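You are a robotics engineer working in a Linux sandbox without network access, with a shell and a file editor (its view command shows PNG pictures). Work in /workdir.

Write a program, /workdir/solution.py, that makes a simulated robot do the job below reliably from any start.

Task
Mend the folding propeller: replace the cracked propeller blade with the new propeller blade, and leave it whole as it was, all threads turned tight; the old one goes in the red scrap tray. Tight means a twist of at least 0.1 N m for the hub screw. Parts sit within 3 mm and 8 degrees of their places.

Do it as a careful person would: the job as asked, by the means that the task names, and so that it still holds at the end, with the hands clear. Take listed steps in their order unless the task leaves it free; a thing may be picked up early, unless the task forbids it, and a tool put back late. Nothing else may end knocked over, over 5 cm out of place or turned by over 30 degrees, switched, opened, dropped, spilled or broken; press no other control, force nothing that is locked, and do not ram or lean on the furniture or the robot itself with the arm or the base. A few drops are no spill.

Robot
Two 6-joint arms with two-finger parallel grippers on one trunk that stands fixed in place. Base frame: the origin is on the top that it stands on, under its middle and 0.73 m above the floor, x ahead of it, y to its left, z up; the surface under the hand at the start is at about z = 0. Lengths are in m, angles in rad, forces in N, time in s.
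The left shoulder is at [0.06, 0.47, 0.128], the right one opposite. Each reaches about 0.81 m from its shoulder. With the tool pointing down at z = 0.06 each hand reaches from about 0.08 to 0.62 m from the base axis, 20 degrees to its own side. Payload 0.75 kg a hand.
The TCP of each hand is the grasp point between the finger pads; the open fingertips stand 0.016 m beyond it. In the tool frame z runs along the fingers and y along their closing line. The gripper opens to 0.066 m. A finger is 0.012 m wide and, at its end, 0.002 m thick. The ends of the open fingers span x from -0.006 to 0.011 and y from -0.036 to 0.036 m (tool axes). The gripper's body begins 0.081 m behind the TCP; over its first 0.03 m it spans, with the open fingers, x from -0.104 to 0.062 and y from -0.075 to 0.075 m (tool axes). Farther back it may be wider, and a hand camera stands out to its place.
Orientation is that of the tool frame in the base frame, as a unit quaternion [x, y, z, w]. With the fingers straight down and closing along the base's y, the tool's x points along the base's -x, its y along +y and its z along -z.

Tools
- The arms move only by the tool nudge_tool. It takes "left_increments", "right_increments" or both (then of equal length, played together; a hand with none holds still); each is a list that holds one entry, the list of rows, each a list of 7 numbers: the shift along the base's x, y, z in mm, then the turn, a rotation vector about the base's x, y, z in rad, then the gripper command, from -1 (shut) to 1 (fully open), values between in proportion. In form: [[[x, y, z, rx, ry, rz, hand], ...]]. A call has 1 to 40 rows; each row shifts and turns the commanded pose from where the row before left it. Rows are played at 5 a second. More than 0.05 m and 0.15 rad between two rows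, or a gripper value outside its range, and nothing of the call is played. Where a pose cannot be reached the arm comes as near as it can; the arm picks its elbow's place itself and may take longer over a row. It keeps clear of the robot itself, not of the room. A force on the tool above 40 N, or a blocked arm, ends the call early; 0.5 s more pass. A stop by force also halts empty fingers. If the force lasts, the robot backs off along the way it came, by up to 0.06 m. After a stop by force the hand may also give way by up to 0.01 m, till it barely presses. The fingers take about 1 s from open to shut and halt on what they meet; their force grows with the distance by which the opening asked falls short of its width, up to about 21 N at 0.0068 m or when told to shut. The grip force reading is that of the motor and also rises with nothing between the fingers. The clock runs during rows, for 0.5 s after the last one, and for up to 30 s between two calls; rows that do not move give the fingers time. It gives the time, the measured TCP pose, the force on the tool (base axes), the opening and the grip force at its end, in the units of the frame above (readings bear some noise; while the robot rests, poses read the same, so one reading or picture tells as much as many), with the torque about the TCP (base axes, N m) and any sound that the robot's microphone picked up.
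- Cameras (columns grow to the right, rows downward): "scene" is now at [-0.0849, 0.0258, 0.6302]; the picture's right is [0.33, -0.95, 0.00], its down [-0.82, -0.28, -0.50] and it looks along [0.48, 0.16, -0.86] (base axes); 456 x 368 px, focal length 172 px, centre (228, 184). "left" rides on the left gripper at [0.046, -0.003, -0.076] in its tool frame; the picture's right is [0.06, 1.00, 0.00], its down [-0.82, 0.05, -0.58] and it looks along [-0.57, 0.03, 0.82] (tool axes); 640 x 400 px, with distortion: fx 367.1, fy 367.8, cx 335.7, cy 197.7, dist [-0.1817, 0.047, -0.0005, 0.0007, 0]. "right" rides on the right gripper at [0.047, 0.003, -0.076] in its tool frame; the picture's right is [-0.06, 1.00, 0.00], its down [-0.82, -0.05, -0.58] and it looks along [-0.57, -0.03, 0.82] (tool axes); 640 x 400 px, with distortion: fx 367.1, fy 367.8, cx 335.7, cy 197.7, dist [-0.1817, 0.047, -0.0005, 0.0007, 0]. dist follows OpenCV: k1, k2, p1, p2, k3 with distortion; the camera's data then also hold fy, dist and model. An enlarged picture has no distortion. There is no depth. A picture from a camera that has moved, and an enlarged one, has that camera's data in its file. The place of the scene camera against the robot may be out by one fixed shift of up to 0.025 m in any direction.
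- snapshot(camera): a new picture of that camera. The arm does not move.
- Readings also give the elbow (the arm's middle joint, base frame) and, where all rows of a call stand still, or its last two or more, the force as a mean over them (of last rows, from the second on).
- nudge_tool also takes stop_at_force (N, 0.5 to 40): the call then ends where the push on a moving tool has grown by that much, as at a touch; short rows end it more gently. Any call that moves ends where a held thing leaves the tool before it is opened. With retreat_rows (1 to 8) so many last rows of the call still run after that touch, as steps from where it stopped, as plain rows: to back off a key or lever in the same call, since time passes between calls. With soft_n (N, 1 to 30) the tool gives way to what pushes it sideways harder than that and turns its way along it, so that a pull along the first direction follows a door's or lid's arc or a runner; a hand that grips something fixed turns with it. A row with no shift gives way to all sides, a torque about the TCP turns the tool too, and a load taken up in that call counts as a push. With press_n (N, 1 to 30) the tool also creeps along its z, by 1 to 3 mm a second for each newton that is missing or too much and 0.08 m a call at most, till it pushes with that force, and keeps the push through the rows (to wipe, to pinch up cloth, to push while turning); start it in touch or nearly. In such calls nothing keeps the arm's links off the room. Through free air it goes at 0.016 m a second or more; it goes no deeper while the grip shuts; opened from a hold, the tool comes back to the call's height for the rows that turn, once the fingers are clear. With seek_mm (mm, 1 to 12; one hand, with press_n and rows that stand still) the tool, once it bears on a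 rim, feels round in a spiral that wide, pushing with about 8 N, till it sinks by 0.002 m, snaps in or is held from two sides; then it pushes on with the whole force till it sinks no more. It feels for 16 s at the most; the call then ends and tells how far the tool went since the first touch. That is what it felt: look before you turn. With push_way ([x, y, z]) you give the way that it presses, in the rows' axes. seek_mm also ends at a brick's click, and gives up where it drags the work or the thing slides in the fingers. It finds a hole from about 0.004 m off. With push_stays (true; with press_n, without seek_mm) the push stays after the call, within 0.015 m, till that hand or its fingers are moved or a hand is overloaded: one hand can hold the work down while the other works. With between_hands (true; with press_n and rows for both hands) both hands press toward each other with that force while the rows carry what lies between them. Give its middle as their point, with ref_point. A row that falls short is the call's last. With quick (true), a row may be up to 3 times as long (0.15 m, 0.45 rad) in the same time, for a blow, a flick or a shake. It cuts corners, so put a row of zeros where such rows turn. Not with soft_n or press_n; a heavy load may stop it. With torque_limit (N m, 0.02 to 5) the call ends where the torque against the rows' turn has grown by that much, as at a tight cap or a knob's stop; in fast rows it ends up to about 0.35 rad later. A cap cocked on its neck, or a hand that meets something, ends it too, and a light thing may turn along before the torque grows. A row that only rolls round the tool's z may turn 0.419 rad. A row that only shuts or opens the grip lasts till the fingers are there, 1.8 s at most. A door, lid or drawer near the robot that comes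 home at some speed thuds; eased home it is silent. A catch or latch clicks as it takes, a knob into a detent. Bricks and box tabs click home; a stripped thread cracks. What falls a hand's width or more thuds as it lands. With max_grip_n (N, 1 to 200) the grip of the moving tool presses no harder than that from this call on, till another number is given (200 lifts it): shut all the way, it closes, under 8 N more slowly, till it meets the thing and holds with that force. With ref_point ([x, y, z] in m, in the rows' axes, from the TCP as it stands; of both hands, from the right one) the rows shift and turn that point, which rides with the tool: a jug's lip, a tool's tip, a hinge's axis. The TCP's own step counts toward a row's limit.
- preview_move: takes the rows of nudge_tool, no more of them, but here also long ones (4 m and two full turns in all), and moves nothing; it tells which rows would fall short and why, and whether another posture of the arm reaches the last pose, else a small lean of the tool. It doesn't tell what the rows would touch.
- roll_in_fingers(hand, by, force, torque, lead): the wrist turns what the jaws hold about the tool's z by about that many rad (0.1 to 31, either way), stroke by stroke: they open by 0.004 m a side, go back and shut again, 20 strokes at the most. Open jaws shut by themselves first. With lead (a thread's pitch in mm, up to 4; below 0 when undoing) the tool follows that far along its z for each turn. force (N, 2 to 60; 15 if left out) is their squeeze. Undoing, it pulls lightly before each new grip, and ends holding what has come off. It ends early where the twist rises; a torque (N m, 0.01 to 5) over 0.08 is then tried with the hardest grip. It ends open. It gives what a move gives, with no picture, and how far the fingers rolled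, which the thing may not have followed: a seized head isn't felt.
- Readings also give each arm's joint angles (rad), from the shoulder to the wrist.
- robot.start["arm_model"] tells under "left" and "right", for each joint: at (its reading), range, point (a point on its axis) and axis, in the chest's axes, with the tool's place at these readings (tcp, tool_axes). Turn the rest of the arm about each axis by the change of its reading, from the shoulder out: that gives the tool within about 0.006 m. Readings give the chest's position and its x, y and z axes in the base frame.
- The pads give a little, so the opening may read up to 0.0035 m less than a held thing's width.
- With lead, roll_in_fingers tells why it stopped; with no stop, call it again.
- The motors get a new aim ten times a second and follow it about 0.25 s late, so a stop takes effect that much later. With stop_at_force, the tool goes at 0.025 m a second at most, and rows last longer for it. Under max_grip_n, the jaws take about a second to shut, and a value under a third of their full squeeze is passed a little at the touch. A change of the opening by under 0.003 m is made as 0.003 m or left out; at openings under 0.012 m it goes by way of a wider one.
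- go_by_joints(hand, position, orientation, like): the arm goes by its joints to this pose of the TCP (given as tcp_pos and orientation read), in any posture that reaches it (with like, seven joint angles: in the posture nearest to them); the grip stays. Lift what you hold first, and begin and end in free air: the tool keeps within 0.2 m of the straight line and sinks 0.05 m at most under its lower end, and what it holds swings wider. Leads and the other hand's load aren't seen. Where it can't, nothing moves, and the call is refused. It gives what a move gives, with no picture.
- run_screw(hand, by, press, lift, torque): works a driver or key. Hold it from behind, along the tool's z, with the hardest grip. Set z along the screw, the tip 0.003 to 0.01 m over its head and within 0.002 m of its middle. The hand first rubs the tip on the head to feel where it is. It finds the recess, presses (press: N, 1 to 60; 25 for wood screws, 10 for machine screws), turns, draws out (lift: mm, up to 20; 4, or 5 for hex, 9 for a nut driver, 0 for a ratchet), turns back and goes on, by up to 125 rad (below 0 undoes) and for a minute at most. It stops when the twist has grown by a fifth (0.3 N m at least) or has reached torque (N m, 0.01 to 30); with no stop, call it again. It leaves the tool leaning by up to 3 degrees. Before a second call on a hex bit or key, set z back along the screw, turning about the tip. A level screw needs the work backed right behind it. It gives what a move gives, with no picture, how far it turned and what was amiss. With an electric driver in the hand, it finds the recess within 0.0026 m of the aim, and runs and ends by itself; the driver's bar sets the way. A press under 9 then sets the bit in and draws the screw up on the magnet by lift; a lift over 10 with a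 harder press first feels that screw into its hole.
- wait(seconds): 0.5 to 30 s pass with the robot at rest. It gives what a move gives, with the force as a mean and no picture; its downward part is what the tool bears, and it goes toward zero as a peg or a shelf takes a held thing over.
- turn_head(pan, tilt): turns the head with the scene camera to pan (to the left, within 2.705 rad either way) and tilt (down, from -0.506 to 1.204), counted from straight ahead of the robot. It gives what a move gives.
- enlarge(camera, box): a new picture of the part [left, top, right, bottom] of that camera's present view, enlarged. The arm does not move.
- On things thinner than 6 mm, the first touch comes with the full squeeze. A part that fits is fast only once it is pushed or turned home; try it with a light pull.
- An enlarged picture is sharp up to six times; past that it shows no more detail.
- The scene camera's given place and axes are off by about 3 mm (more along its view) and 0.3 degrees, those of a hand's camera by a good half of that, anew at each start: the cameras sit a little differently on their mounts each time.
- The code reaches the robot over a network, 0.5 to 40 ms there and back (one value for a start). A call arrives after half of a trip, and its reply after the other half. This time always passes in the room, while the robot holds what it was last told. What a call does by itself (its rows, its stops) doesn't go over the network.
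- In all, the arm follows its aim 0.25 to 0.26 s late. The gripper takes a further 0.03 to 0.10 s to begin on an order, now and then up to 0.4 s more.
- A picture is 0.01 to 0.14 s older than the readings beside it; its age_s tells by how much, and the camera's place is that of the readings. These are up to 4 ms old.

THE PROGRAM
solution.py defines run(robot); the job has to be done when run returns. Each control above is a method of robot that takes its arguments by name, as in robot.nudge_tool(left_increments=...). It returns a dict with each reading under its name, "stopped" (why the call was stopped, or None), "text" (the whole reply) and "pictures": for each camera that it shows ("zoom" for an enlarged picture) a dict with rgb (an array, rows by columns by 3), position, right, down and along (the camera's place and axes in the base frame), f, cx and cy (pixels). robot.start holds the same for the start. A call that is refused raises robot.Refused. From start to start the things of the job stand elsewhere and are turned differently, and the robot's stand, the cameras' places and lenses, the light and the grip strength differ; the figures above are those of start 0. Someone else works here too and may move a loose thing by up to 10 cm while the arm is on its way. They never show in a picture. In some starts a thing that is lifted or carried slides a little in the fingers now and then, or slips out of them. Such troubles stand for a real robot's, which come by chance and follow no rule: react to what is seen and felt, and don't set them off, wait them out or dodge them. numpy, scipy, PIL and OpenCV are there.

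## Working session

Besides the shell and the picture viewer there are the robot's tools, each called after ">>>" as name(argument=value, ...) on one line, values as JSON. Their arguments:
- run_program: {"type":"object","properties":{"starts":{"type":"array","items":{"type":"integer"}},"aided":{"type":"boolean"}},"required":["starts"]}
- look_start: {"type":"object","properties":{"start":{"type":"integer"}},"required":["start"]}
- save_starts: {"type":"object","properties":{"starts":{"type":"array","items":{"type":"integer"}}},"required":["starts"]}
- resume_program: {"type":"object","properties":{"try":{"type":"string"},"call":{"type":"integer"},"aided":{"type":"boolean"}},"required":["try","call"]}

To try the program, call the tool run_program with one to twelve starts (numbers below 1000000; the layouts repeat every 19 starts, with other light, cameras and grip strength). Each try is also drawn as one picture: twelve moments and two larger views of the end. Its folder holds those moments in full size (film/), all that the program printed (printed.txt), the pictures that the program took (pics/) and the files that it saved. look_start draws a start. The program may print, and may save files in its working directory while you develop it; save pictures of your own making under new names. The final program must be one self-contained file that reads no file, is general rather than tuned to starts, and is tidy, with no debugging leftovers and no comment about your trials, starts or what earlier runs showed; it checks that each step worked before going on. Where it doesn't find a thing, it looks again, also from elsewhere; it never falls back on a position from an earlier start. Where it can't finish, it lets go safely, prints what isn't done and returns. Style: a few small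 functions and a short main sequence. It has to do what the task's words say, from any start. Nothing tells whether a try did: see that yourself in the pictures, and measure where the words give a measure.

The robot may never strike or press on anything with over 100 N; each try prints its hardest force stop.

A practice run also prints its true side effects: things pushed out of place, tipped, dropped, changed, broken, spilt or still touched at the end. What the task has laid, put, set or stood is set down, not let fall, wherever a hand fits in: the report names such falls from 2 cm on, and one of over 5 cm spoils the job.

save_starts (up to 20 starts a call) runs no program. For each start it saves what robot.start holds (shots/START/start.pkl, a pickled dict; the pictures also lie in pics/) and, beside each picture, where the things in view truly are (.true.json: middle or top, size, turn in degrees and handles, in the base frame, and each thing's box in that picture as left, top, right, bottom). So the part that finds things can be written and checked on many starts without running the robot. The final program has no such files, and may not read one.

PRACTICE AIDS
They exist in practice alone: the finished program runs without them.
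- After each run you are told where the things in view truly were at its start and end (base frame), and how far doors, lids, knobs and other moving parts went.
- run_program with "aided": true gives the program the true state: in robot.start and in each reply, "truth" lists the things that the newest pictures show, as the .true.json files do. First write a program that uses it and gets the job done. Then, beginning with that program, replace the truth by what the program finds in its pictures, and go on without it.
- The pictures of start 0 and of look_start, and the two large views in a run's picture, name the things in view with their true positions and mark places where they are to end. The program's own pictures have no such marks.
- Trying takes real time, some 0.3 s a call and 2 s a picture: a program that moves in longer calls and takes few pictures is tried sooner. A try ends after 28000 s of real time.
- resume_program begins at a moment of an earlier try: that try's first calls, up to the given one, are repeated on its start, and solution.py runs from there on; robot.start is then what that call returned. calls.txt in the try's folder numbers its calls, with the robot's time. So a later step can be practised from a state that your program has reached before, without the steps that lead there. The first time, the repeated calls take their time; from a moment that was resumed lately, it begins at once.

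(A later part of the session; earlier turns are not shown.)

```bash
cd /workdir && ls && cat mk && cat core.py
```

```text
core.py
dev.py
drv.py
e.py
e_drv.py
e_fing.py
job.py
layouts.pkl
lib0.py
lib1.py
lib2.py
mk
models.py
pics
runs
shots
solution.py
start0
t1.py
t2.py
t3.py
tools
#!/bin/bash
cd /workdir; touch job.py; cat core.py models.py job.py dev.py e.py > solution.py
"""Mend the folding propeller.  Lengths are in mm, angles in rad, poses are 4 x 4 matrices."""
from functools import cached_property

import cv2
import numpy as np
from numpy.linalg import inv, norm, solve
from scipy.linalg import block_diag
from scipy.ndimage import map_coordinates
from scipy.spatial.transform import Rotation


class Failure(Exception):
    """A step did not work and cannot be retried."""


# ---------------------------------------------------------------- geometry

def pose(place=(0, 0, 0), turn=(0, 0, 0)):
    T = np.eye(4)
    T[:3, :3] = Rotation.from_rotvec(turn).as_matrix()
    T[:3, 3] = place
    return T


def frame(place, axes):
    return pose(place, Rotation.from_matrix(np.transpose(axes)).as_rotvec())


def flat(x, y, z=0, yaw=0):
    return pose((x, y, z), (0, 0, yaw))


def down(x, y, z, yaw=0, pitch=0):
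    """A tool pose with the fingers down; the camera looks along the yaw."""
    return flat(x, y, z, yaw) @ pose(turn=(0, np.pi + pitch, 0))


def above(T, height):
    return flat(0, 0, height) @ T


def apply(T, points):
    return np.asarray(points, float) @ T[:3, :3].T + T[:3, 3]


def minus(A, B):
    """The shift and the turn, in base axes, that take B to A."""
    return np.r_[A[:3, 3] - B[:3, 3], Rotation.from_matrix(A[:3, :3] @ B[:3, :3].T).as_rotvec()]


def plus(T, step):
    moved = pose(turn=step[3:]) @ T
    moved[:3, 3] = T[:3, 3] + step[:3]
    return moved


def yaw_of(T):
    return np.arctan2(T[1, 0], T[0, 0])


def wrap(angle):
    return (angle + np.pi) % (2 * np.pi) - np.pi


def adjoint(T):
    """Turns small motions in T's own axes into twists about the base origin."""
    R = T[:3, :3]
    return np.block([[R, np.cross(T[:3, 3], R.T).T], [np.zeros((3, 3)), R]])


def lathe(profile, x=0, y=0, n=48):
    angle = np.arange(n) * 2 * np.pi / n
    return np.vstack([np.c_[x + r * np.cos(angle), y + r * np.sin(angle), np.full(n, z)] for r, z in profile])


def grid(xs, ys, zs):
    return np.array([(x, y, z) for x in xs for y in ys for z in zs], float)


# ---------------------------------------------------------------- what is known of poses

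class Belief:
    """One Kalman filter over the errors of the arms, the cameras and the things."""

    def __init__(self):
        self.cov = np.zeros((0, 0))
        self.members = []

    def enrol(self, member, sigma):
        member.slot = np.arange(len(sigma)) + len(self.cov)
        self.cov = block_diag(self.cov, np.diag(np.square(sigma)))
        self.members.append(member)

    def fade(self, slot, keep, sigma):
        self.cov[slot] *= keep
        self.cov[:, slot] *= keep
        self.cov[slot, slot] += np.square(sigma)

    def correct(self, step):
        for member in self.members:
            member.correct(step[member.slot])


class Body:
    """A rigid thing whose uncertain pose rides on a parent: the table, an arm or another body."""

    def __init__(self, belief, name='', outlines=(), marks=()):
        self.belief, self.name, self.outlines, self.marks = belief, name, outlines, marks
        self.parent, self.local = None, pose()
        belief.enrol(self, np.zeros(6))

    def put(self, local, sigma, parent=None):
        self.parent, self.local = parent, local
        self.belief.fade(self.slot, 0, sigma)

    def correct(self, step):
        self.local = self.local @ pose(step[:3], step[3:])

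    @property
    def pose(self):
        return self.parent.pose @ self.local if self.parent else self.local

    def twists(self):
        G = self.parent.twists() if self.parent else np.zeros((6, len(self.belief.cov)))
        G[:, self.slot] = adjoint(self.pose)
        return G


def lying(shift, turn):
    """The uncertainty of a thing that rests on a level surface."""
    return shift, shift, .3, .002, .002, turn


# ---------------------------------------------------------------- pictures

MAT_COLOUR = np.array([.285, .385, .33])
EDGE_CHANNELS = dict(light=(1, 1, 1), dark=(-1, -1, -1), any=(1, 1, 1), orange=(2, 0, -2),
                     red=(2, -2, 0), yellow=(1, 1, -2), blue=(0, -4, 4), solid=(5, -6, 1))


def white_balance(rgb):
    """Channel gains that give the green mat its usual colour."""
    pixels = rgb.reshape(-1, 3) + 1.
    mat = np.median(pixels[(pixels[:, 1] > 1.12 * pixels[:, 0]) & (pixels[:, 1] > pixels[:, 2])], axis=0)
    return MAT_COLOUR * mat.sum() / mat


class View:
    """A picture, the camera body that took it and the hulls that block it."""

    def __init__(self, picture, eye, gains, blinds=()):
        self.eye, self.dist = eye, picture.get('dist')
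        self.focal = np.array([picture['f'], picture.get('fy', picture['f'])])
        self.centre = np.array([picture['cx'], picture['cy']]) - .5
        self.image = cv2.GaussianBlur((picture['rgb'] * gains).astype(np.float32), (0, 0), .7)
        self.size = np.array(self.image.shape[1::-1])
        self.clear = np.zeros(self.image.shape[:2], np.uint8)
        self.clear[2:-2, 2:-2] = 1
        for hull in blinds:
            rim = self.pixels(self.rim(hull)[0], 1.3).astype(np.int32)
            cv2.fillPoly(self.clear, [rim], 0)

    def pixels(self, P, limit=2.):
        """Pixels of points that are given in the camera's axes."""
        x = P[..., :2] / np.maximum(P[..., 2:], 1)
        if self.dist is not None:
            k1, k2, p1, p2, _ = self.dist
            a, b = x[..., :1], x[..., 1:]
            r2 = np.minimum(a * a + b * b, limit ** 2)
            skew = np.concatenate([2 * p1 * a * b + p2 * (r2 + 2 * a * a), p1 * (r2 + 2 * b * b) + 2 * p2 * a * b], -1)
            x = x * (1 + k1 * r2 + k2 * r2 * r2) + skew
        return x * self.focal + self.centre

    def project(self, points):
        return self.pixels(apply(inv(self.eye.pose), points))

    def shows(self, u):
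        return map_coordinates(self.clear, [u[..., 1], u[..., 0]], order=0) > 0

    def rim(self, hull, step=5):
        """Points along the silhouette of a convex hull, and its tangents, in the camera's axes."""
        P = apply(inv(self.eye.pose), hull)
        P[:, 2] = np.maximum(P[:, 2], 5)
        u = (P[:, :2] / P[:, 2:] * self.focal).astype(np.float32)
        ring = cv2.convexHull(u, returnPoints=False).ravel()
        length = norm(u[np.roll(ring, -1)] - u[ring], axis=1) + 1e-6
        ends = np.cumsum(length)
        count = int(np.clip(ends[-1] / step, 12, 400))
        along = (np.arange(count) + .5) * ends[-1] / count
        i = np.searchsorted(ends, along)
        A, B, w = P[ring[i]], P[np.roll(ring, -1)[i]], ((ends[i] - along) / length[i])[:, None]
        w = w / A[:, 2:] / (w / A[:, 2:] + (1 - w) / B[:, 2:])
        return A * w + B * (1 - w), B - A

    def outline(self, hull):
        """The visible silhouette: its points in space, their pixels and their outward normals."""
        P, tangent = self.rim(hull)
        u = self.pixels(P)
        t = self.pixels(P + 1e-4 * tangent) - u
        t /= norm(t, axis=1, keepdims=True) + 1e-12
        seen = self.shows(u)
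        return apply(self.eye.pose, P[seen]), u[seen], np.c_[t[:, 1], -t[:, 0]][seen]

    @cached_property
    def channels(self):
        level = cv2.blur(self.image.sum(2), (41, 41)) + 60
        return {name: self.image @ np.float32(mix) / level for name, mix in EDGE_CHANNELS.items()}

    @cached_property
    def colours(self):
        """How much each pixel looks like each colour, from 0 to 1."""
        r, g, b = np.moveaxis(self.image / (self.image.sum(2, keepdims=True) + 15), 2, 0)
        mat = np.minimum((g - r - .03) / .04, (g - b) / .025)
        raw = dict(mat=mat, solid=1 - mat, blue=(b - g - .02) / .04,
                   orange=np.minimum((r - g - .06) / .08, (g - b - .04) / .05),
                   red=np.minimum((r - g - .12) / .1, (.13 - g + b) / .05),
                   yellow=np.minimum((g - b - .08) / .05, (.16 - np.abs(r - g)) / .05))
        return {name: np.clip(value, 0, 1) for name, value in raw.items()}

    def chart(self, colour, xs, ys, z):
        """A map of one colour on a level plane; what is hidden counts as half."""
        u = self.project(np.dstack([*np.meshgrid(xs, ys, indexing='ij'), np.full((len(xs), len(ys)), z)]))
        value = map_coordinates(self.colours[colour], [u[..., 1], u[..., 0]], order=1)
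        return np.where(self.shows(u), value, .5).astype(np.float32)

    def edges(self, channel, u, normal, reach):
        """The strongest fitting edge along each normal, and whether there is one."""
        s = np.arange(-reach - 1, reach + 1.01, .5)
        line = u[:, None] + s[:, None] * normal[:, None]
        profile = map_coordinates(self.channels[channel], [line[..., 1], line[..., 0]], order=1, mode='nearest')
        drop, s = (profile[:, :-4] - profile[:, 4:]) * self.shows(line[:, 2:-2]), s[2:-2]
        if channel == 'any':
            drop = np.abs(drop)
        k = np.clip((drop * (1 - .4 * (s / reach) ** 2)).argmax(1), 1, len(s) - 2)
        a, b, c = (drop[np.arange(len(u)), k + i] for i in (-1, 0, 1))
        offset = s[k] + .5 * np.clip(.5 * (a - c) / np.minimum(a - 2 * b + c, -1e-9), -1, 1)
        return offset, (b > .04) & (np.abs(s[k]) < reach - .6)

    def best_shift(self, outlines, radius):
        """The shift in pixels at which the outlines lie best on the picture's edges."""
        step = max(1, radius // 30)
        shifts = np.arange(-radius, radius + 1, step)
        score = np.zeros((len(shifts), len(shifts)))
        for channel in {channel for _, channel in outlines}:
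            slope = np.array(np.gradient(cv2.GaussianBlur(self.channels[channel], (0, 0), .7 * step + .3)))
            slope *= self.clear / (norm(slope, axis=0) + .02 / step)
            gy, gx = np.pad(slope, ((0, 0), (radius, radius), (radius, radius)))
            for hull in (hull for hull, name in outlines if name == channel):
                _, u, normal = self.outline(hull)
                for (x, y), (nx, ny) in zip(np.round(u).astype(int), normal):
                    window = np.s_[y:y + 2 * radius + 1:step, x:x + 2 * radius + 1:step]
                    drop = -gx[window] * nx - gy[window] * ny
                    score += (drop if channel == 'any' else np.maximum(drop, 0)) ** 4
        row, column = np.unravel_index(score.argmax(), score.shape)
        return np.array([shifts[column], shifts[row]])


def placed(body, outlines):
    return [(apply(body.pose, hull), channel) for hull, channel in outlines]


def pixel_slopes(view, points):
    """How the pixels of points move with a twist about the base origin: n x 2 x 6."""
    u = view.project(points)
    slope = np.stack([(view.project(points + 1e-3 * axis) - u) / 1e-3 for axis in np.eye(3)], -1)
    return np.concatenate([slope, np.cross(points[:, None], slope)], -1)


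def fit(view, body, outlines=None, least=.4):
    """Corrects the belief so that the body's outlines match the picture; tells whether they do."""
    belief, outlines = body.belief, outlines or body.outlines
    total, share = np.zeros(len(belief.cov)), 0
    middle = apply(body.pose, [np.vstack([hull for hull, _ in outlines]).mean(0)])
    slope = pixel_slopes(view, middle)[0] @ (body.twists() - view.eye.twists())
    radius = int(min(3 * np.sqrt(np.diag(slope @ belief.cov @ slope.T).max()) + 4, 110))
    shift = view.best_shift(placed(body, outlines), radius)
    pixel = max(.6, .25 * view.focal[0] / norm(middle - view.eye.pose[:3, 3]))
    for reach in [r for r in (20, 14, 9) if r < radius / 3] + [max(r, 2 + pixel) for r in (6, 4, 3, 2.5)]:
        found, count = [], 0
        for hull, channel in placed(body, outlines):
            points, u, normal = view.outline(hull)
            offset, good = view.edges(channel, u + shift, normal, reach)
            found.append(np.c_[points, normal, offset + normal @ shift][good])
            count += len(u)
        found = np.vstack(found)
        if len(found) < 8:
            share = 0
            break
        A = np.einsum('ni,nij->nj', found[:, 3:5], pixel_slopes(view, found[:, :3]))
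        G = body.twists() - view.eye.twists()
        spread, wanted = G @ belief.cov @ G.T, found[:, 5] + A @ G @ total
        miss, shift = found[:, 5] - found[:, 3:5] @ shift, np.zeros(2)
        for scale in np.geomspace(reach, max(reach / 6, .6, pixel / 2), 8):
            weight = (1 + (miss / scale) ** 2) ** -2 / pixel ** 2 * min(.5, 30 / len(found))
            info = A.T @ (A * weight[:, None])
            gain = belief.cov @ G.T @ inv(np.eye(6) + info @ spread)
            step = gain @ A.T @ (weight * wanted)
            miss = wanted - A @ G @ step
        belief.correct(step - total)
        total, share = step, np.sum(np.abs(miss) < .4 + pixel) / count
    if share >= least:
        belief.cov -= gain @ info @ G @ belief.cov
        belief.cov = (belief.cov + belief.cov.T) / 2
    else:
        belief.correct(-total)
    return share >= least


def find(view, body, centre, radius, yaws=np.arange(-np.pi, np.pi, .035), cell=2):
    """Searches a square of the table for the body's colour marks; gives the best pose and its score."""
    margin = int(max(norm(points[:, :2], axis=1).max() for points, _ in body.marks) / cell) + 1
    side = 2 * int(radius / cell) + 1
    offsets = (np.arange(side + 2 * margin) - margin - side // 2) * cell
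    xs, ys = centre[0] + offsets, centre[1] + offsets
    charts = [view.chart(colour, xs, ys, points[0, 2]) for points, colour in body.marks]
    best = (0, 0, 0, 0)
    for yaw in yaws:
        score = 1
        for chart, (points, _) in zip(charts, body.marks):
            cells = np.round(apply(flat(0, 0, 0, yaw), points)[:, :2] / cell).astype(int) + margin
            score = score * sum(chart[i:i + side, j:j + side] for i, j in cells) / len(cells)
        i, j = np.unravel_index(score.argmax(), score.shape)
        best = max(best, (score[i, j], xs[i + margin], ys[j + margin], yaw))
    return flat(best[1], best[2], 0, best[3]), best[0] ** (1 / len(charts))


def camera_pose(picture):
    return frame(1000 * np.array(picture['position']), [picture[k] for k in ('right', 'down', 'along')])


def zoom_box(view, point, width):
    """The part of a full view that spans so many mm around a point."""
    half = width / 2 * view.focal[0] / norm(point - view.eye.pose[:3, 3]) * view.size / view.size[0]
    half = half * np.clip(half[0], view.size[0] / 12, view.size[0] / 2) / half[0]
    middle = np.clip(view.project(point), half, view.size - half)
    return [int(a) for a in np.r_[middle - half, middle + half]]


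class Head:
    """The scene camera."""

    def __init__(self, robot, belief):
        self.robot, self.eye = robot, Body(belief)
        robot.turn_head(pan=0, tilt=.95)
        picture = self.robot.snapshot(camera='scene')['pictures']['scene']
        self.eye.put(camera_pose(picture), (14, 14, 14, .006, .006, .006))
        self.gains = white_balance(picture['rgb'])
        self.wide = View(picture, self.eye, self.gains)

    def look(self, point, width, blinds=()):
        picture = self.robot.enlarge(camera='scene', box=zoom_box(self.wide, point, width))['pictures']['zoom']
        return View(picture, self.eye, self.gains, blinds)


# ---------------------------------------------------------------- arms

JOINTS = [0, 1, 3, 4, 5, 6]
STIFFNESS = np.array([43, 265, 227, 10, 37, 10])
FRICTION_BAND = np.array([2.3, 10, 7, 2.3, 3.8, 2.3]) / 1000
JITTER = np.array([.5, 1.5, 1.5, 1, 1, 1]) / 1000
OFFSET_SIGMA = np.array([.035, .025, .025, .04, .05, .04])
FLEX_SIGMA = np.array([2, 3, 3, 4, 5, 4]) / 1000
FULL_OPEN = 66
STRAIGHT_ELBOW = .7


def finger(gap, side, length, margin=0):
    """The hull of one finger, in the tool's axes, from its tip back by so many mm."""
    return np.vstack([grid((-1.3 - .3 * back - margin, 9 + .185 * back + margin),
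                           side * (gap / 2 + np.array([.07 * back - margin, 1.6 + .4 * back + margin])),
                           [16 - back]) for back in (0, length)])


class Arm:
    """One arm.  q is what the motors read, aim what they are told and offset what lies between q and the links."""

    def __init__(self, robot, belief, side):
        self.robot, self.belief, self.side = robot, belief, side
        model, chest = robot.start['arm_model'][side], np.array(robot.start['chest position'])
        self.zero, self.limits = np.array(model['at'])[JOINTS], np.array(model['range'])[JOINTS]
        self.pivots = 1000 * (np.array(model['point'])[JOINTS] + chest)
        self.axes = np.array([axis / norm(axis) for axis in np.array(model['axis'])[JOINTS]])
        self.tool = frame(1000 * (model['tcp'] + chest), model['tool_axes'])
        self.error, self.lead, self.opening = np.zeros(12), np.zeros(6), FULL_OPEN
        belief.enrol(self, np.r_[OFFSET_SIGMA, FLEX_SIGMA])
        self.take(robot.start)
        self.aim, self.q_seen = self.q, self.q
        picture = robot.start['pictures'][side]
        self.mount = inv(self.read) @ camera_pose(picture)
        self.eye, self.gains = Body(belief), white_balance(picture['rgb'])
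        self.eye.put(self.mount, (2, 2, 2, .003, .003, .003), self)
        self.wide = View(picture, self.eye, self.gains)
        self.limit_swing()

    def limit_swing(self):
        """Finds how far the shoulder may swing toward the trunk."""
        free, blocked = self.q[0], 2.
        for _ in range(8):
            swing = (free + blocked) / 2
            rows = self.rows([np.r_[angle, self.q[1:]] for angle in np.linspace(self.q[0], swing, 6)], [FULL_OPEN] * 6)
            if 'every row is in reach' in self.robot.preview_move(**{self.side + '_increments': [rows]}):
                free = swing
            else:
                blocked = swing
        self.limits[0, 1] = free

    def forward(self, q):
        """The tool pose at these joint angles, and each joint's twist."""
        T, twists = np.eye(4), []
        for pivot, axis, angle in zip(self.pivots, self.axes, q - self.zero):
            way = T[:3, :3] @ axis
            twists.append(np.r_[np.cross(apply(T, pivot), way), way])
            T = T @ pose(pivot, axis * angle) @ pose(-pivot)
        return T @ self.tool, np.transpose(twists)

    def jacobian(self, q, point=(0, 0, 0)):
        T, J = self.forward(q)
        T = T @ pose(point)
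        return T, np.vstack([J[:3] + np.cross(J[3:].T, T[:3, 3]).T, J[3:]])

    def inverse(self, T, q):
        scale = np.repeat([.001, 1], 3)
        for _ in range(40):
            now, J = self.jacobian(q)
            miss, J = minus(T, now) * scale, J * scale[:, None]
            if norm(miss) < 1e-6:
                break
            step = solve(J.T @ J + 1e-5 * np.eye(6), J.T @ miss)
            q = q + step / max(1, np.abs(step).max() / .3)
        return q

    def correct(self, step):
        self.error = self.error + step

    @property
    def offset(self):
        return self.error[:6] + self.error[6:]

    @property
    def pose(self):
        return self.forward(self.q + self.offset)[0]

    def twists(self):
        G = np.zeros((6, len(self.belief.cov)))
        G[:, self.slot] = np.tile(self.forward(self.q + self.offset)[1], 2)
        return G

    def take(self, reply):
        self.reply, self.joints = reply, np.array(reply[self.side + '_joint angles'])[JOINTS]
        self.read = pose(1000 * np.array(reply[self.side + '_tcp_pos']),
                         Rotation.from_quat(reply[self.side + '_orientation']).as_rotvec())
        self.q, self.gap = self.inverse(self.read, self.joints), 1000 * reply[self.side + '_finger_gap']
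        return reply

    def look(self, point=None, width=None, blinds=None):
        """A picture of the hand's camera, enlarged round a point if one is given."""
        if point is None:
            picture = self.robot.snapshot(camera=self.side)['pictures'][self.side]
        else:
            picture = self.robot.enlarge(camera=self.side, box=zoom_box(self.wide, point, width))['pictures']['zoom']
        self.q = self.inverse(camera_pose(picture) @ inv(self.mount), self.q)
        keep = np.exp(-norm((self.q - self.q_seen) * [1, 1, 1, 1, 1, .3]) / .5 - .02)
        self.belief.fade(self.slot[6:], keep, FLEX_SIGMA * np.sqrt(1 - keep ** 2))
        self.error[6:] *= keep
        self.q_seen = self.q
        if blinds is None:
            blinds = [apply(self.pose, finger(self.gap, side, 72, .7)) for side in (-1, 1)]
        return View(picture, self.eye, self.gains, blinds)

    def rows(self, aims, openings):
        poses = [self.forward(aim)[0] for aim in [self.aim, *aims]]
        return [[*map(float, minus(B, A)), float(np.clip(2 * opening / FULL_OPEN - 1, -1, 1))]
                for A, B, opening in zip(poses, poses[1:], openings)]

    def send(self, aims, openings=None, **options):
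        """Plays a list of joint aims; gives the reason of an early stop, if any."""
        openings = openings or [self.opening] * len(aims)
        for i in range(0, len(aims), 40):
            rows = self.rows(aims[i:i + 40], openings[i:i + 40])
            stop = self.take(self.robot.nudge_tool(**{self.side + '_increments': [rows]}, **options))['stopped']
            self.aim, self.opening = self.q if stop else aims[i:i + 40][-1], openings[i:i + 40][-1]
            if stop:
                return stop
        return None

    def sync(self, T=None):
        """Moves by the joints, through free air, after which the aim is known exactly."""
        self.aim = self.q if T is None else self.plan(T, 0)
        T = self.forward(self.aim)[0]
        self.take(self.robot.go_by_joints(hand=self.side, position=list(T[:3, 3] / 1000),
                                          orientation=list(Rotation.from_matrix(T[:3, :3]).as_quat()),
                                          like=list(np.insert(self.aim, 2, 0))))
        self.lead = np.zeros(6)

    def solve(self, T, q):
        return self.inverse(T, q + self.offset) - self.offset

    def plan(self, T, margin=1.):
        """The joint angles for a pose, or None where it is not in easy reach."""
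        q = self.solve(T, np.array([.9, .2, 1.4, 0, 1.4, 0]))
        q[5] = wrap(q[5])
        room = margin * np.array([.025, .1, .1, .1, .08, .05])
        within = np.all((q > self.limits[:, 0] + room) & (q < self.limits[:, 1] - room)) and q[2] > STRAIGHT_ELBOW
        return q if within and norm(minus(T, self.forward(q + self.offset)[0])) < .01 else None

    def play(self, qs, **options):
        """Runs through joint angles, with each aim ahead of its joint by the friction band."""
        start, joints, lead = self.q, self.joints, self.lead
        sag, aims = self.aim - start - lead * FRICTION_BAND, []
        for before, q in zip([start, *qs], qs):
            lead = np.clip(lead + (q - before) / .0005, -1, 1)
            aims.append(q + sag + lead * FRICTION_BAND)
        stop = self.send(aims, **options)
        moved = self.joints - joints
        stuck = np.clip((self.aim - sag - start - moved) / FRICTION_BAND, -1, 1)
        self.lead = np.where((np.abs(moved) > .004) & (moved * lead > 0), lead, stuck)
        return stop

    def line(self, T, step):
        A, qs = self.pose, [self.q]
        way = minus(T, A)
        count = int(np.ceil(max(norm(way[:3]) / step, norm(way[3:]) / .1, 1)))
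        for share in np.arange(1, count + 1) / count:
            qs.append(self.solve(plus(A, way * share), qs[-1]))
        return qs[1:]

    def go(self, T, step=25, **options):
        return self.play(self.line(T, step), **options)

    def follow(self, poses, **options):
        """Makes the steps between these poses from where the hand is, even if something holds it up."""
        qs = [self.solve(poses[0], self.q)]
        for T in poses[1:]:
            qs.append(self.solve(T, qs[-1]))
        return self.play([self.q + q - qs[0] for q in qs[1:]], **options)

    def swing(self, T, step=30):
        """Goes to a pose in free air on a line in joint space, which stays within the joints' limits."""
        q = self.plan(T, .3)
        if q is None:
            raise Failure(f'the {self.side} arm cannot reach {T[:3, 3].round()}')
        poses = [self.forward(between)[0] for between in np.linspace(self.q, q, 9)]
        ways = np.array([minus(B, A) for A, B in zip(poses, poses[1:])])
        count = int(8 * max(norm(ways[:, :3], axis=1).max() / step, norm(ways[:, 3:], axis=1).max() / .11)) + 1
        stop = self.play(list(np.linspace(self.q, q, count + 1)[1:]))
        if stop or np.abs(self.q - q).max() > .06:
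            raise Failure(f'the {self.side} arm was held up on its way: {stop}')

    def trim(self, T, slack=1., point=(0, 0, 0), tries=6):
        """Closes in on a pose, each time with the few joints that do so best; tells whether it got there."""
        weight = 1 / (slack * np.array([.4, .4, .8, .01, .01, .01]))
        subsets = [[j for j in range(6) if bits >> j & 1] for bits in range(1, 64)]
        for attempt in range(tries + 1):
            now, J = self.jacobian(self.q + self.offset, point)
            miss, J = minus(T @ pose(point), now) * weight, J * weight[:, None]
            if norm(miss) < 1.3 or attempt == tries or norm(miss[:3] / weight[:3]) > 15:
                return norm(miss) < 3
            options = []
            for use in subsets:
                step = np.zeros(6)
                step[use] = solve(J[:, use].T @ J[:, use] + np.eye(len(use)) / .03 ** 2, J[:, use].T @ miss)
                jitter = JITTER * np.where(step * self.lead > .8 * np.abs(step), 1, 1.5)
                cost = norm(miss - J @ step) ** 2 + norm(step / .03) ** 2 + norm((J * jitter)[:, use]) ** 2
                options.append((cost, tuple(step)))
            self.play([self.q + min(options)[1]])

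    def roll(self, *moves, rate=.14, **options):
        """Turns the last joint alone through pairs of angle and opening."""
        aims, openings = [self.aim], []
        for angle, opening in moves:
            count = max(1, int(np.ceil(abs(angle) / rate)))
            aims += [aims[-1] + np.eye(6)[5] * angle * i / count for i in range(1, count + 1)]
            openings += [opening] * count
        return self.send(aims[1:], openings, **options)

    def jaws(self, opening, **options):
        self.send([self.aim], [opening], **options)
        return self.gap
```

```bash
cd /workdir && cat models.py job.py dev.py e.py drv.py
```

```text
# ---------------------------------------------------------------- the things

def handle(profile):
    """Rounded square sections along x; the driver's axis is the x axis, 15.5 above the table."""
    angle = np.arange(32) * np.pi / 16
    square = np.c_[np.cos(angle), np.sin(angle)]
    square /= norm(square, 3.2, axis=1, keepdims=True)
    return np.vstack([np.c_[np.full(32, x), square * [r, .91 * r] + [0, 15.5]] for x, r in profile])


def aerofoil(profile):
    return np.vstack([grid([x], sides, [5]) for x, *sides in profile])


BASE = [(grid((-30, 30), (-180, 180), (0, 6)), 'blue')] + [
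    (lathe([(4.3, 8.4)], x, y), 'light') for x in (-19.5, 19.5) for y in (-110, 110)]
CAP = [(lathe([(26.7, 0), (26.7, 7.3), (14.5, 14.3)]), 'orange'),
       (lathe([(14, 14), (14, 25), (11.4, 31.2), (6.5, 34.3), (2, 36)]), 'orange')]
HUB = [(lathe([(27, 72), (27, 75.3), (26.3, 76)]), 'any'), (lathe([(7.5, 76), (7.5, 87.5)]), 'any'),
       (lathe([(3, 88), (3, 98)]), 'any')] + [(lathe([(5.25, 76), (5.25, 78.7), (4.4, 80)], 0, y), 'any') for y in (-18, 18)]
TRAY = [(grid((-115, 115), (-37.5, 37.5), (0, 22)), 'red')]
DRIVER = [(handle([(-102, 7), (-100, 12), (-96, 15.5), (-90, 16.8), (-84, 17)]), 'yellow'),
          (handle([(-84, 17), (-50, 17), (-40, 15.8), (-20, 12.2)]), 'dark'),
          (handle([(-20, 12.2), (-8, 13.3), (-2, 12), (2, 7)]), 'yellow'),
          (handle([(2, 3), (97, 3), (102, .5)]), 'dark')]
BLADE = [(lathe([(12, 0), (12, 10)]), 'solid'),
         (aerofoil([(25, -9, 9), (50, -14, 14), (75, -16.5, 16.5), (110, -15, 15), (145, -10, 10), (162, -6, 6), (168, -2, 2)]), 'solid')]

JIG_MARKS = [(grid((-24, -18), np.r_[-150:-59:15, 60:151:15], [6]), 'blue'), (lathe([(10, 88), (20, 88)], n=8), 'orange'),
             (grid([-42], np.r_[-170:171:20], [0]), 'mat')]
TRAY_MARKS = [(grid(np.r_[-108:109:18], (-28, 0, 28), [15]), 'red'), (grid((-130, 130), (-20, 0, 20), [15]), 'mat')]
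DRIVER_MARKS = [(grid((-95, -89), (-8, 0, 8), [18]), 'yellow'), (grid((-13, -5), (-6, 0, 6), [18]), 'yellow'),
                (grid(np.r_[-75:-25:12], (-8, 8), [18]), 'solid'), (grid(np.r_[20:91:10], [0], [15]), 'solid'),
                (grid(np.r_[-90:91:20], (-28, 28), [15]), 'mat')]
BLADE_MARKS = [(grid((150, 155, 160), (-2, 2), [5]), 'orange'),
               (np.vstack([grid(np.r_[-6:140:12], [0], [5]), grid((60, 80, 100), (-10, 10), [5])]), 'solid'),
               (np.vstack([grid(np.r_[0:161:20], (-24, 24), [5]), grid((-22, 178), (-8, 0, 8), [5])]), 'mat')]


# ---------------------------------------------------------------- the bench

SAFE_Z = 170


class Bench:
    """The robot's parts and the things of the job."""

    def __init__(self, robot):
        self.robot, self.belief = robot, Belief()
        self.left, self.right = (Arm(robot, self.belief, side) for side in ('left', 'right'))
        self.head = Head(robot, self.belief)
        self.jig = Body(self.belief, 'jig', BASE, JIG_MARKS)
        self.cap = Body(self.belief, 'cap', CAP)
        self.tray = Body(self.belief, 'tray', TRAY, TRAY_MARKS)
        self.driver = Body(self.belief, 'screwdriver', DRIVER, DRIVER_MARKS)
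        self.new = Body(self.belief, 'new blade', BLADE, BLADE_MARKS)


def calibrate_fingers(arm):
    """Finds where the camera sits relative to the fingertips."""
    fingers = Body(arm.belief, 'fingers', [(finger(arm.gap, side, 50), 'dark') for side in (-1, 1)])
    fingers.put(pose(), np.zeros(6), arm)
    return fit(arm.look(apply(arm.pose, (2, 0, 14)), 105, blinds=()), fingers)


def survey(bench):
    head, jig = bench.head, bench.jig
    view = head.look(np.array([250, -30, 0]), 900)
    place, score = find(view, jig, (250, -30), 370)
    jig.put(place, lying(30, .06))
    capped = BASE + [(hull + (0, 0, 75), channel) for hull, channel in CAP]
    fit(head.look(place[:3, 3], 450), jig, capped)
    for thing in (bench.tray, bench.driver, bench.new):
        place, score = find(view, thing, (250, -30), 370)
        thing.put(place, lying(10, .06))
        print(thing.name, score)
        fit(head.look(place[:3, 3], 380), thing, least=.25)
    arm = bench.right
    for hover in (down(-25, 0, 170), down(-90, -110, 170, .6, -.2), down(-20, 10, 150, -.5)):
        arm.swing(jig.pose @ hover)
        fit(arm.look(), jig, capped)


def middle(thing, outlines):
    points = np.vstack([hull for hull, _ in outlines])
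    return apply(thing.pose, (points.min(0) + points.max(0)) / 2)


def sight(arm, thing, outlines=None, width=None, least=.4):
    outlines = outlines or thing.outlines
    return fit(arm.look(middle(thing, outlines), width) if width else arm.look(), thing, outlines, least)


def close_in(arm, thing, goal, heights, outlines=None, width=None, slack=1.):
    """Goes down to a pose that is given in the thing's axes, looking at the thing on the way."""
    for height in heights:
        arm.go(above(thing.pose @ goal, height))
        if not sight(arm, thing, outlines, width, .25):
            return False
    arm.go(thing.pose @ goal, 8)
    return arm.trim(thing.pose @ goal, slack)


def attach(thing, arm, sigma):
    thing.put(inv(arm.pose) @ thing.pose, sigma, arm)


def detach(thing):
    thing.put(flat(*thing.pose[:2, 3], 0, yaw_of(thing.pose)), lying(3, .05))

import pickle, sys
np.set_printoptions(precision=3,suppress=True,linewidth=170)
NS=[0];LOUD=[1]
def pr(d): return str(np.round(np.r_[d[:3],np.degrees(d[3:])],1))
def save(v,outlines=(),name='o',pts=None):
    im=np.clip(v.image,0,255).astype(np.uint8).copy();im[v.clear==0]=im[v.clear==0]//2+np.uint8([60,0,60])
    for V,ch in outlines:
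        for u in v.outline(V)[1]: cv2.circle(im,tuple(int(a*16) for a in u),8,(255,255,0),-1,cv2.LINE_AA,4)
    if pts is not None:
        for u in v.project(np.atleast_2d(pts)): cv2.circle(im,tuple(int(a*16) for a in u),24,(255,0,255),-1,cv2.LINE_AA,4)
    NS[0]+=1;cv2.imwrite('v%03d_%s.png'%(NS[0],name.replace(' ','_')),im[:,:,::-1])
_fit=fit
def fit(view,body,outlines=None,least=.4):
    A=inv(view.eye.pose)@body.pose;B=body.pose;ok=_fit(view,body,outlines,least);ol=placed(body,outlines or body.outlines);n=m=0;px=max(.6,.25*view.focal[0]/norm(ol[0][0].mean(0)-view.eye.pose[:3,3]))
    for h,c in ol:
        _,u,nn=view.outline(h);o,g=view.edges(c,u,nn,2+px);n+=len(u);m+=int((g&(abs(o)<.4+px)).sum())
    if LOUD[0]:
        save(view,ol,body.name);print('  fit%d'%NS[0],body.name,ok,m,n,'rel',pr(minus(inv(view.eye.pose)@body.pose,A)),'at',pr(minus(body.pose,np.eye(4))))
    return ok
def show(a,tag='',T=None):
    r=a.reply;print(tag,a.side[0],'t%.0f'%r['time_s'],pr(minus(a.pose,down(0,0,0) if T is None else T)),'F',np.array(r[a.side+'_wrist_force']),'gap %.1f'%a.gap,(r['stopped'] or '')[:90],r.get('heard') or '')
def truths(robot,cam='scene'): return robot.snapshot(camera=cam).get('truth',[])
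def truth(robot,*names,cam='scene'):
    for t in truths(robot,cam):
        if any(n in t['name'] for n in names): print('   T',t['name'],t.get('centre'),'yaw',t['yaw'],'tilt',t.get('tilt'),t.get('foot_top_z'))
class _P(pickle.Pickler):
    def persistent_id(s,o):
        if hasattr(o,'Refused') and not isinstance(o,type): return 'robot'
        if isinstance(o,type) and o.__name__ in globals() and globals()[o.__name__] is o and o.__module__ not in sys.modules: return o.__name__
        if isinstance(o,type) and o.__name__ in ('Belief','Body','View','Head','Arm','Bench'): return o.__name__
def keep(obj,name='state'): _P(open(name+'.pkl','wb')).dump(obj)
def restore(robot,f):
    u=pickle.Unpickler(open('/workdir/runs/'+f,'rb'))
    class U(pickle.Unpickler):
        def persistent_load(s,k): return robot if k=='robot' else globals()[k]
    return U(open('/workdir/runs/'+f,'rb')).load()
_take=Arm.take
def _t(s,r):
    if r.get('stopped') or r.get('heard'): print('  !!',s.side,'t%.1f'%r['time_s'],(r.get('stopped') or '')[:110],r.get('heard') or '')
    return _take(s,r)
Arm.take=_t
UP=pose(turn=(0,np.pi/2,0))@pose((-157,0,0))
COLLAR=[(handle([(-20, 12.2), (-8, 13.3), (-2, 12), (2, 7)])+(55,0,-15.5),'yellow')]
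STRIP=[(np.vstack([grid([110],(-3,3),(-.1,.1)),grid([153.5],(-2.75,2.75),(-.1,.1))]),'dark')]
def syaw(robot,y,last=[0]):
    for a in robot.snapshot(camera='right')['truth']:
        if a['name']=='hub screw' and abs(a['centre'][1]*1e3-y)<12: last[0]=int(a['yaw'])
    return last[0]
def drv_pick(robot,b):
    R=b.right;D=b.driver;D.outlines=DRIVER;R.opening=66
    R.go(above(R.pose,60));R.swing(D.pose@down(-75,0,110));D.put(D.pose,lying(4,.05));sight(R,D,least=.2)
    G=down(-50,0,17.5,0,-.3)@pose((0,0,-7))
    R.go(D.pose@G@pose((0,0,-35)));show(R,'pre',D.pose@G);sight(R,D,least=.2);R.go(D.pose@G,8);R.trim(D.pose@G,2,tries=2)
    R.jaws(44);R.jaws(0);show(R,'shut',D.pose@G);D.put(inv(down(0,0,0,0,-.3)@pose((0,0,-8))),(2,.7,2,0,.05,.09),R);D.local=D.local@pose((-5,0,0));R.go(above(R.pose,30),6);R.go(above(R.pose,90));assert R.gap>20
def drv_set(robot,b,y,yaw=-60):
    R=b.right;D=b.driver
    S=lambda z,x=0:b.jig.pose@flat(x,y,z,np.radians(yaw))@UP@inv(D.local)
    P=lambda:apply(D.pose,(157,0,0))
    R.sync(S(150));R.go(S(130));R.go(S(105,-8));sight(R,b.jig,HUB+BASE,least=.2)
    fit(R.look(apply(D.pose,(130,0,0)),200),D,COLLAR+STRIP,.15);R.go(S(95,-10))
    for w in (70,25): v=R.look(P(),w);fit(v,D,STRIP,.2);fit(v,b.jig,HUB[1:],.2)
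    R.go(S(86));tip=apply(D.local,(157,0,0));LOUD[0]=0
    for z in (84,81,79,77.5,76):
        R.trim(S(z),.7,tip,tries=4 if z>80 else 1);v=R.look(P(),25);fit(v,b.jig,HUB[1:],.2)
    save(v,placed(D,STRIP),pts=P())
    H=lambda p:b.jig.pose@down(0,y,78+152,np.radians(yaw),p)@pose((0,0,-8))
    k=dict(press_n=6,push_way=[0,0,-1])
    R.play([R.q]*3,**k);R.follow([H(p) for p in np.linspace(1.27,0,29)],**k)
    Q=b.jig.pose[:3,3]+(0,y,80)
    for i in range(4):
        fit(R.look(Q,50),b.jig,HUB[1:],.2);T=H(0);T[2,3]=R.pose[2,3];R.follow([R.pose,plus(R.pose,.6*minus(T,R.pose))])
    show(R,'pre',T);save(R.look(Q,40));R.aim=R.q
def drv_log(robot,b,y,d,n):
    R=b.right;o=[]
    for i in range(n):
        R.roll((d,0));o.append('%d:%.0f'%(syaw(robot,b.jig.pose[1,3]+y),-100*np.array(R.reply['right_moment'])@R.read[:3,2]))
    print(' '.join(o),R.reply['right_wrist_force'],R.gap)
def run(robot):
    b=restore(robot,'053_start10/state.pkl');R=b.right;J=b.jig
    R.jaws(18);G=down(0,-19.5,91,np.pi/2+.5)
    for dz in (0,-1,-2,-3,-6,-10):
        R.go(J.pose@above(G,2));R.go(J.pose@above(G,dz),3);o=[]
        for k in range(4):
            R.jaws(0);g=R.gap;R.roll((.96,0));m=-np.array(R.reply['right_moment'])@R.read[:3,2];R.roll((0,18),(0,18),(-.96,18));o.append('%d(%.2f %.1f)'%(syaw(robot,-118),m,g))
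        print(dz,'z %.1f'%R.pose[2,3],R.reply['right_wrist_force'],*o)
        R.go(above(R.pose,12));R.take(robot.wait(seconds=1));print('  up',syaw(robot,-118),[(a['centre'],a['foot_top_z']) for a in robot.snapshot(camera='right')['truth'] if 'plate' in a['name'] and 'hub' in a['name']])
    keep(b)
UP=pose(turn=(0,np.pi/2,0))@pose((-157,0,0))
COLLAR=[(handle([(-20, 12.2), (-8, 13.3), (-2, 12), (2, 7)])+(55,0,-15.5),'yellow')]
STRIP=[(np.vstack([grid([110],(-3,3),(-.1,.1)),grid([153.5],(-2.75,2.75),(-.1,.1))]),'dark')]
def syaw(robot,y,last=[0]):
    for a in robot.snapshot(camera='right')['truth']:
        if a['name']=='hub screw' and abs(a['centre'][1]*1e3-y)<12: last[0]=int(a['yaw'])
    return last[0]
def drv_pick(robot,b):
    R=b.right;D=b.driver;D.outlines=DRIVER;R.opening=66
    R.go(above(R.pose,60));R.swing(D.pose@down(-75,0,110));D.put(D.pose,lying(4,.05));sight(R,D,least=.2)
    G=down(-50,0,17.5,0,-.3)@pose((0,0,-7))
    R.go(D.pose@G@pose((0,0,-35)));show(R,'pre',D.pose@G);sight(R,D,least=.2);R.go(D.pose@G,8);R.trim(D.pose@G,2,tries=2)
    R.jaws(44);R.jaws(0);show(R,'shut',D.pose@G);D.put(inv(down(0,0,0,0,-.3)@pose((0,0,-8))),(2,.7,2,0,.05,.09),R);D.local=D.local@pose((-5,0,0));R.go(above(R.pose,30),6);R.go(above(R.pose,90));assert R.gap>20
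def drv_set(robot,b,y,yaw=-60):
    R=b.right;D=b.driver
    S=lambda z,x=0:b.jig.pose@flat(x,y,z,np.radians(yaw))@UP@inv(D.local)
    P=lambda:apply(D.pose,(157,0,0))
    R.sync(S(150));R.go(S(130));R.go(S(105,-8));sight(R,b.jig,HUB+BASE,least=.2)
    fit(R.look(apply(D.pose,(130,0,0)),200),D,COLLAR+STRIP,.15);R.go(S(95,-10))
    for w in (70,25): v=R.look(P(),w);fit(v,D,STRIP,.2);fit(v,b.jig,HUB[1:],.2)
    R.go(S(86));tip=apply(D.local,(157,0,0));LOUD[0]=0
    for z in (84,81,79,77.5,76):
        R.trim(S(z),.7,tip,tries=4 if z>80 else 1);v=R.look(P(),25);fit(v,b.jig,HUB[1:],.2)
    save(v,placed(D,STRIP),pts=P())
    H=lambda p:b.jig.pose@down(0,y,78+152,np.radians(yaw),p)@pose((0,0,-8))
    k=dict(press_n=6,push_way=[0,0,-1])
    R.play([R.q]*3,**k);R.follow([H(p) for p in np.linspace(1.27,0,29)],**k)
    Q=b.jig.pose[:3,3]+(0,y,80)
    for i in range(4):
        fit(R.look(Q,50),b.jig,HUB[1:],.2);T=H(0);T[2,3]=R.pose[2,3];R.follow([R.pose,plus(R.pose,.6*minus(T,R.pose))])
    show(R,'pre',T);save(R.look(Q,40));R.aim=R.q
def drv_log(robot,b,y,d,n):
    R=b.right;o=[]
    for i in range(n):
        R.roll((d,0));o.append('%d:%.0f'%(syaw(robot,b.jig.pose[1,3]+y),-100*np.array(R.reply['right_moment'])@R.read[:3,2]))
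    print(' '.join(o),R.reply['right_wrist_force'],R.gap)
```

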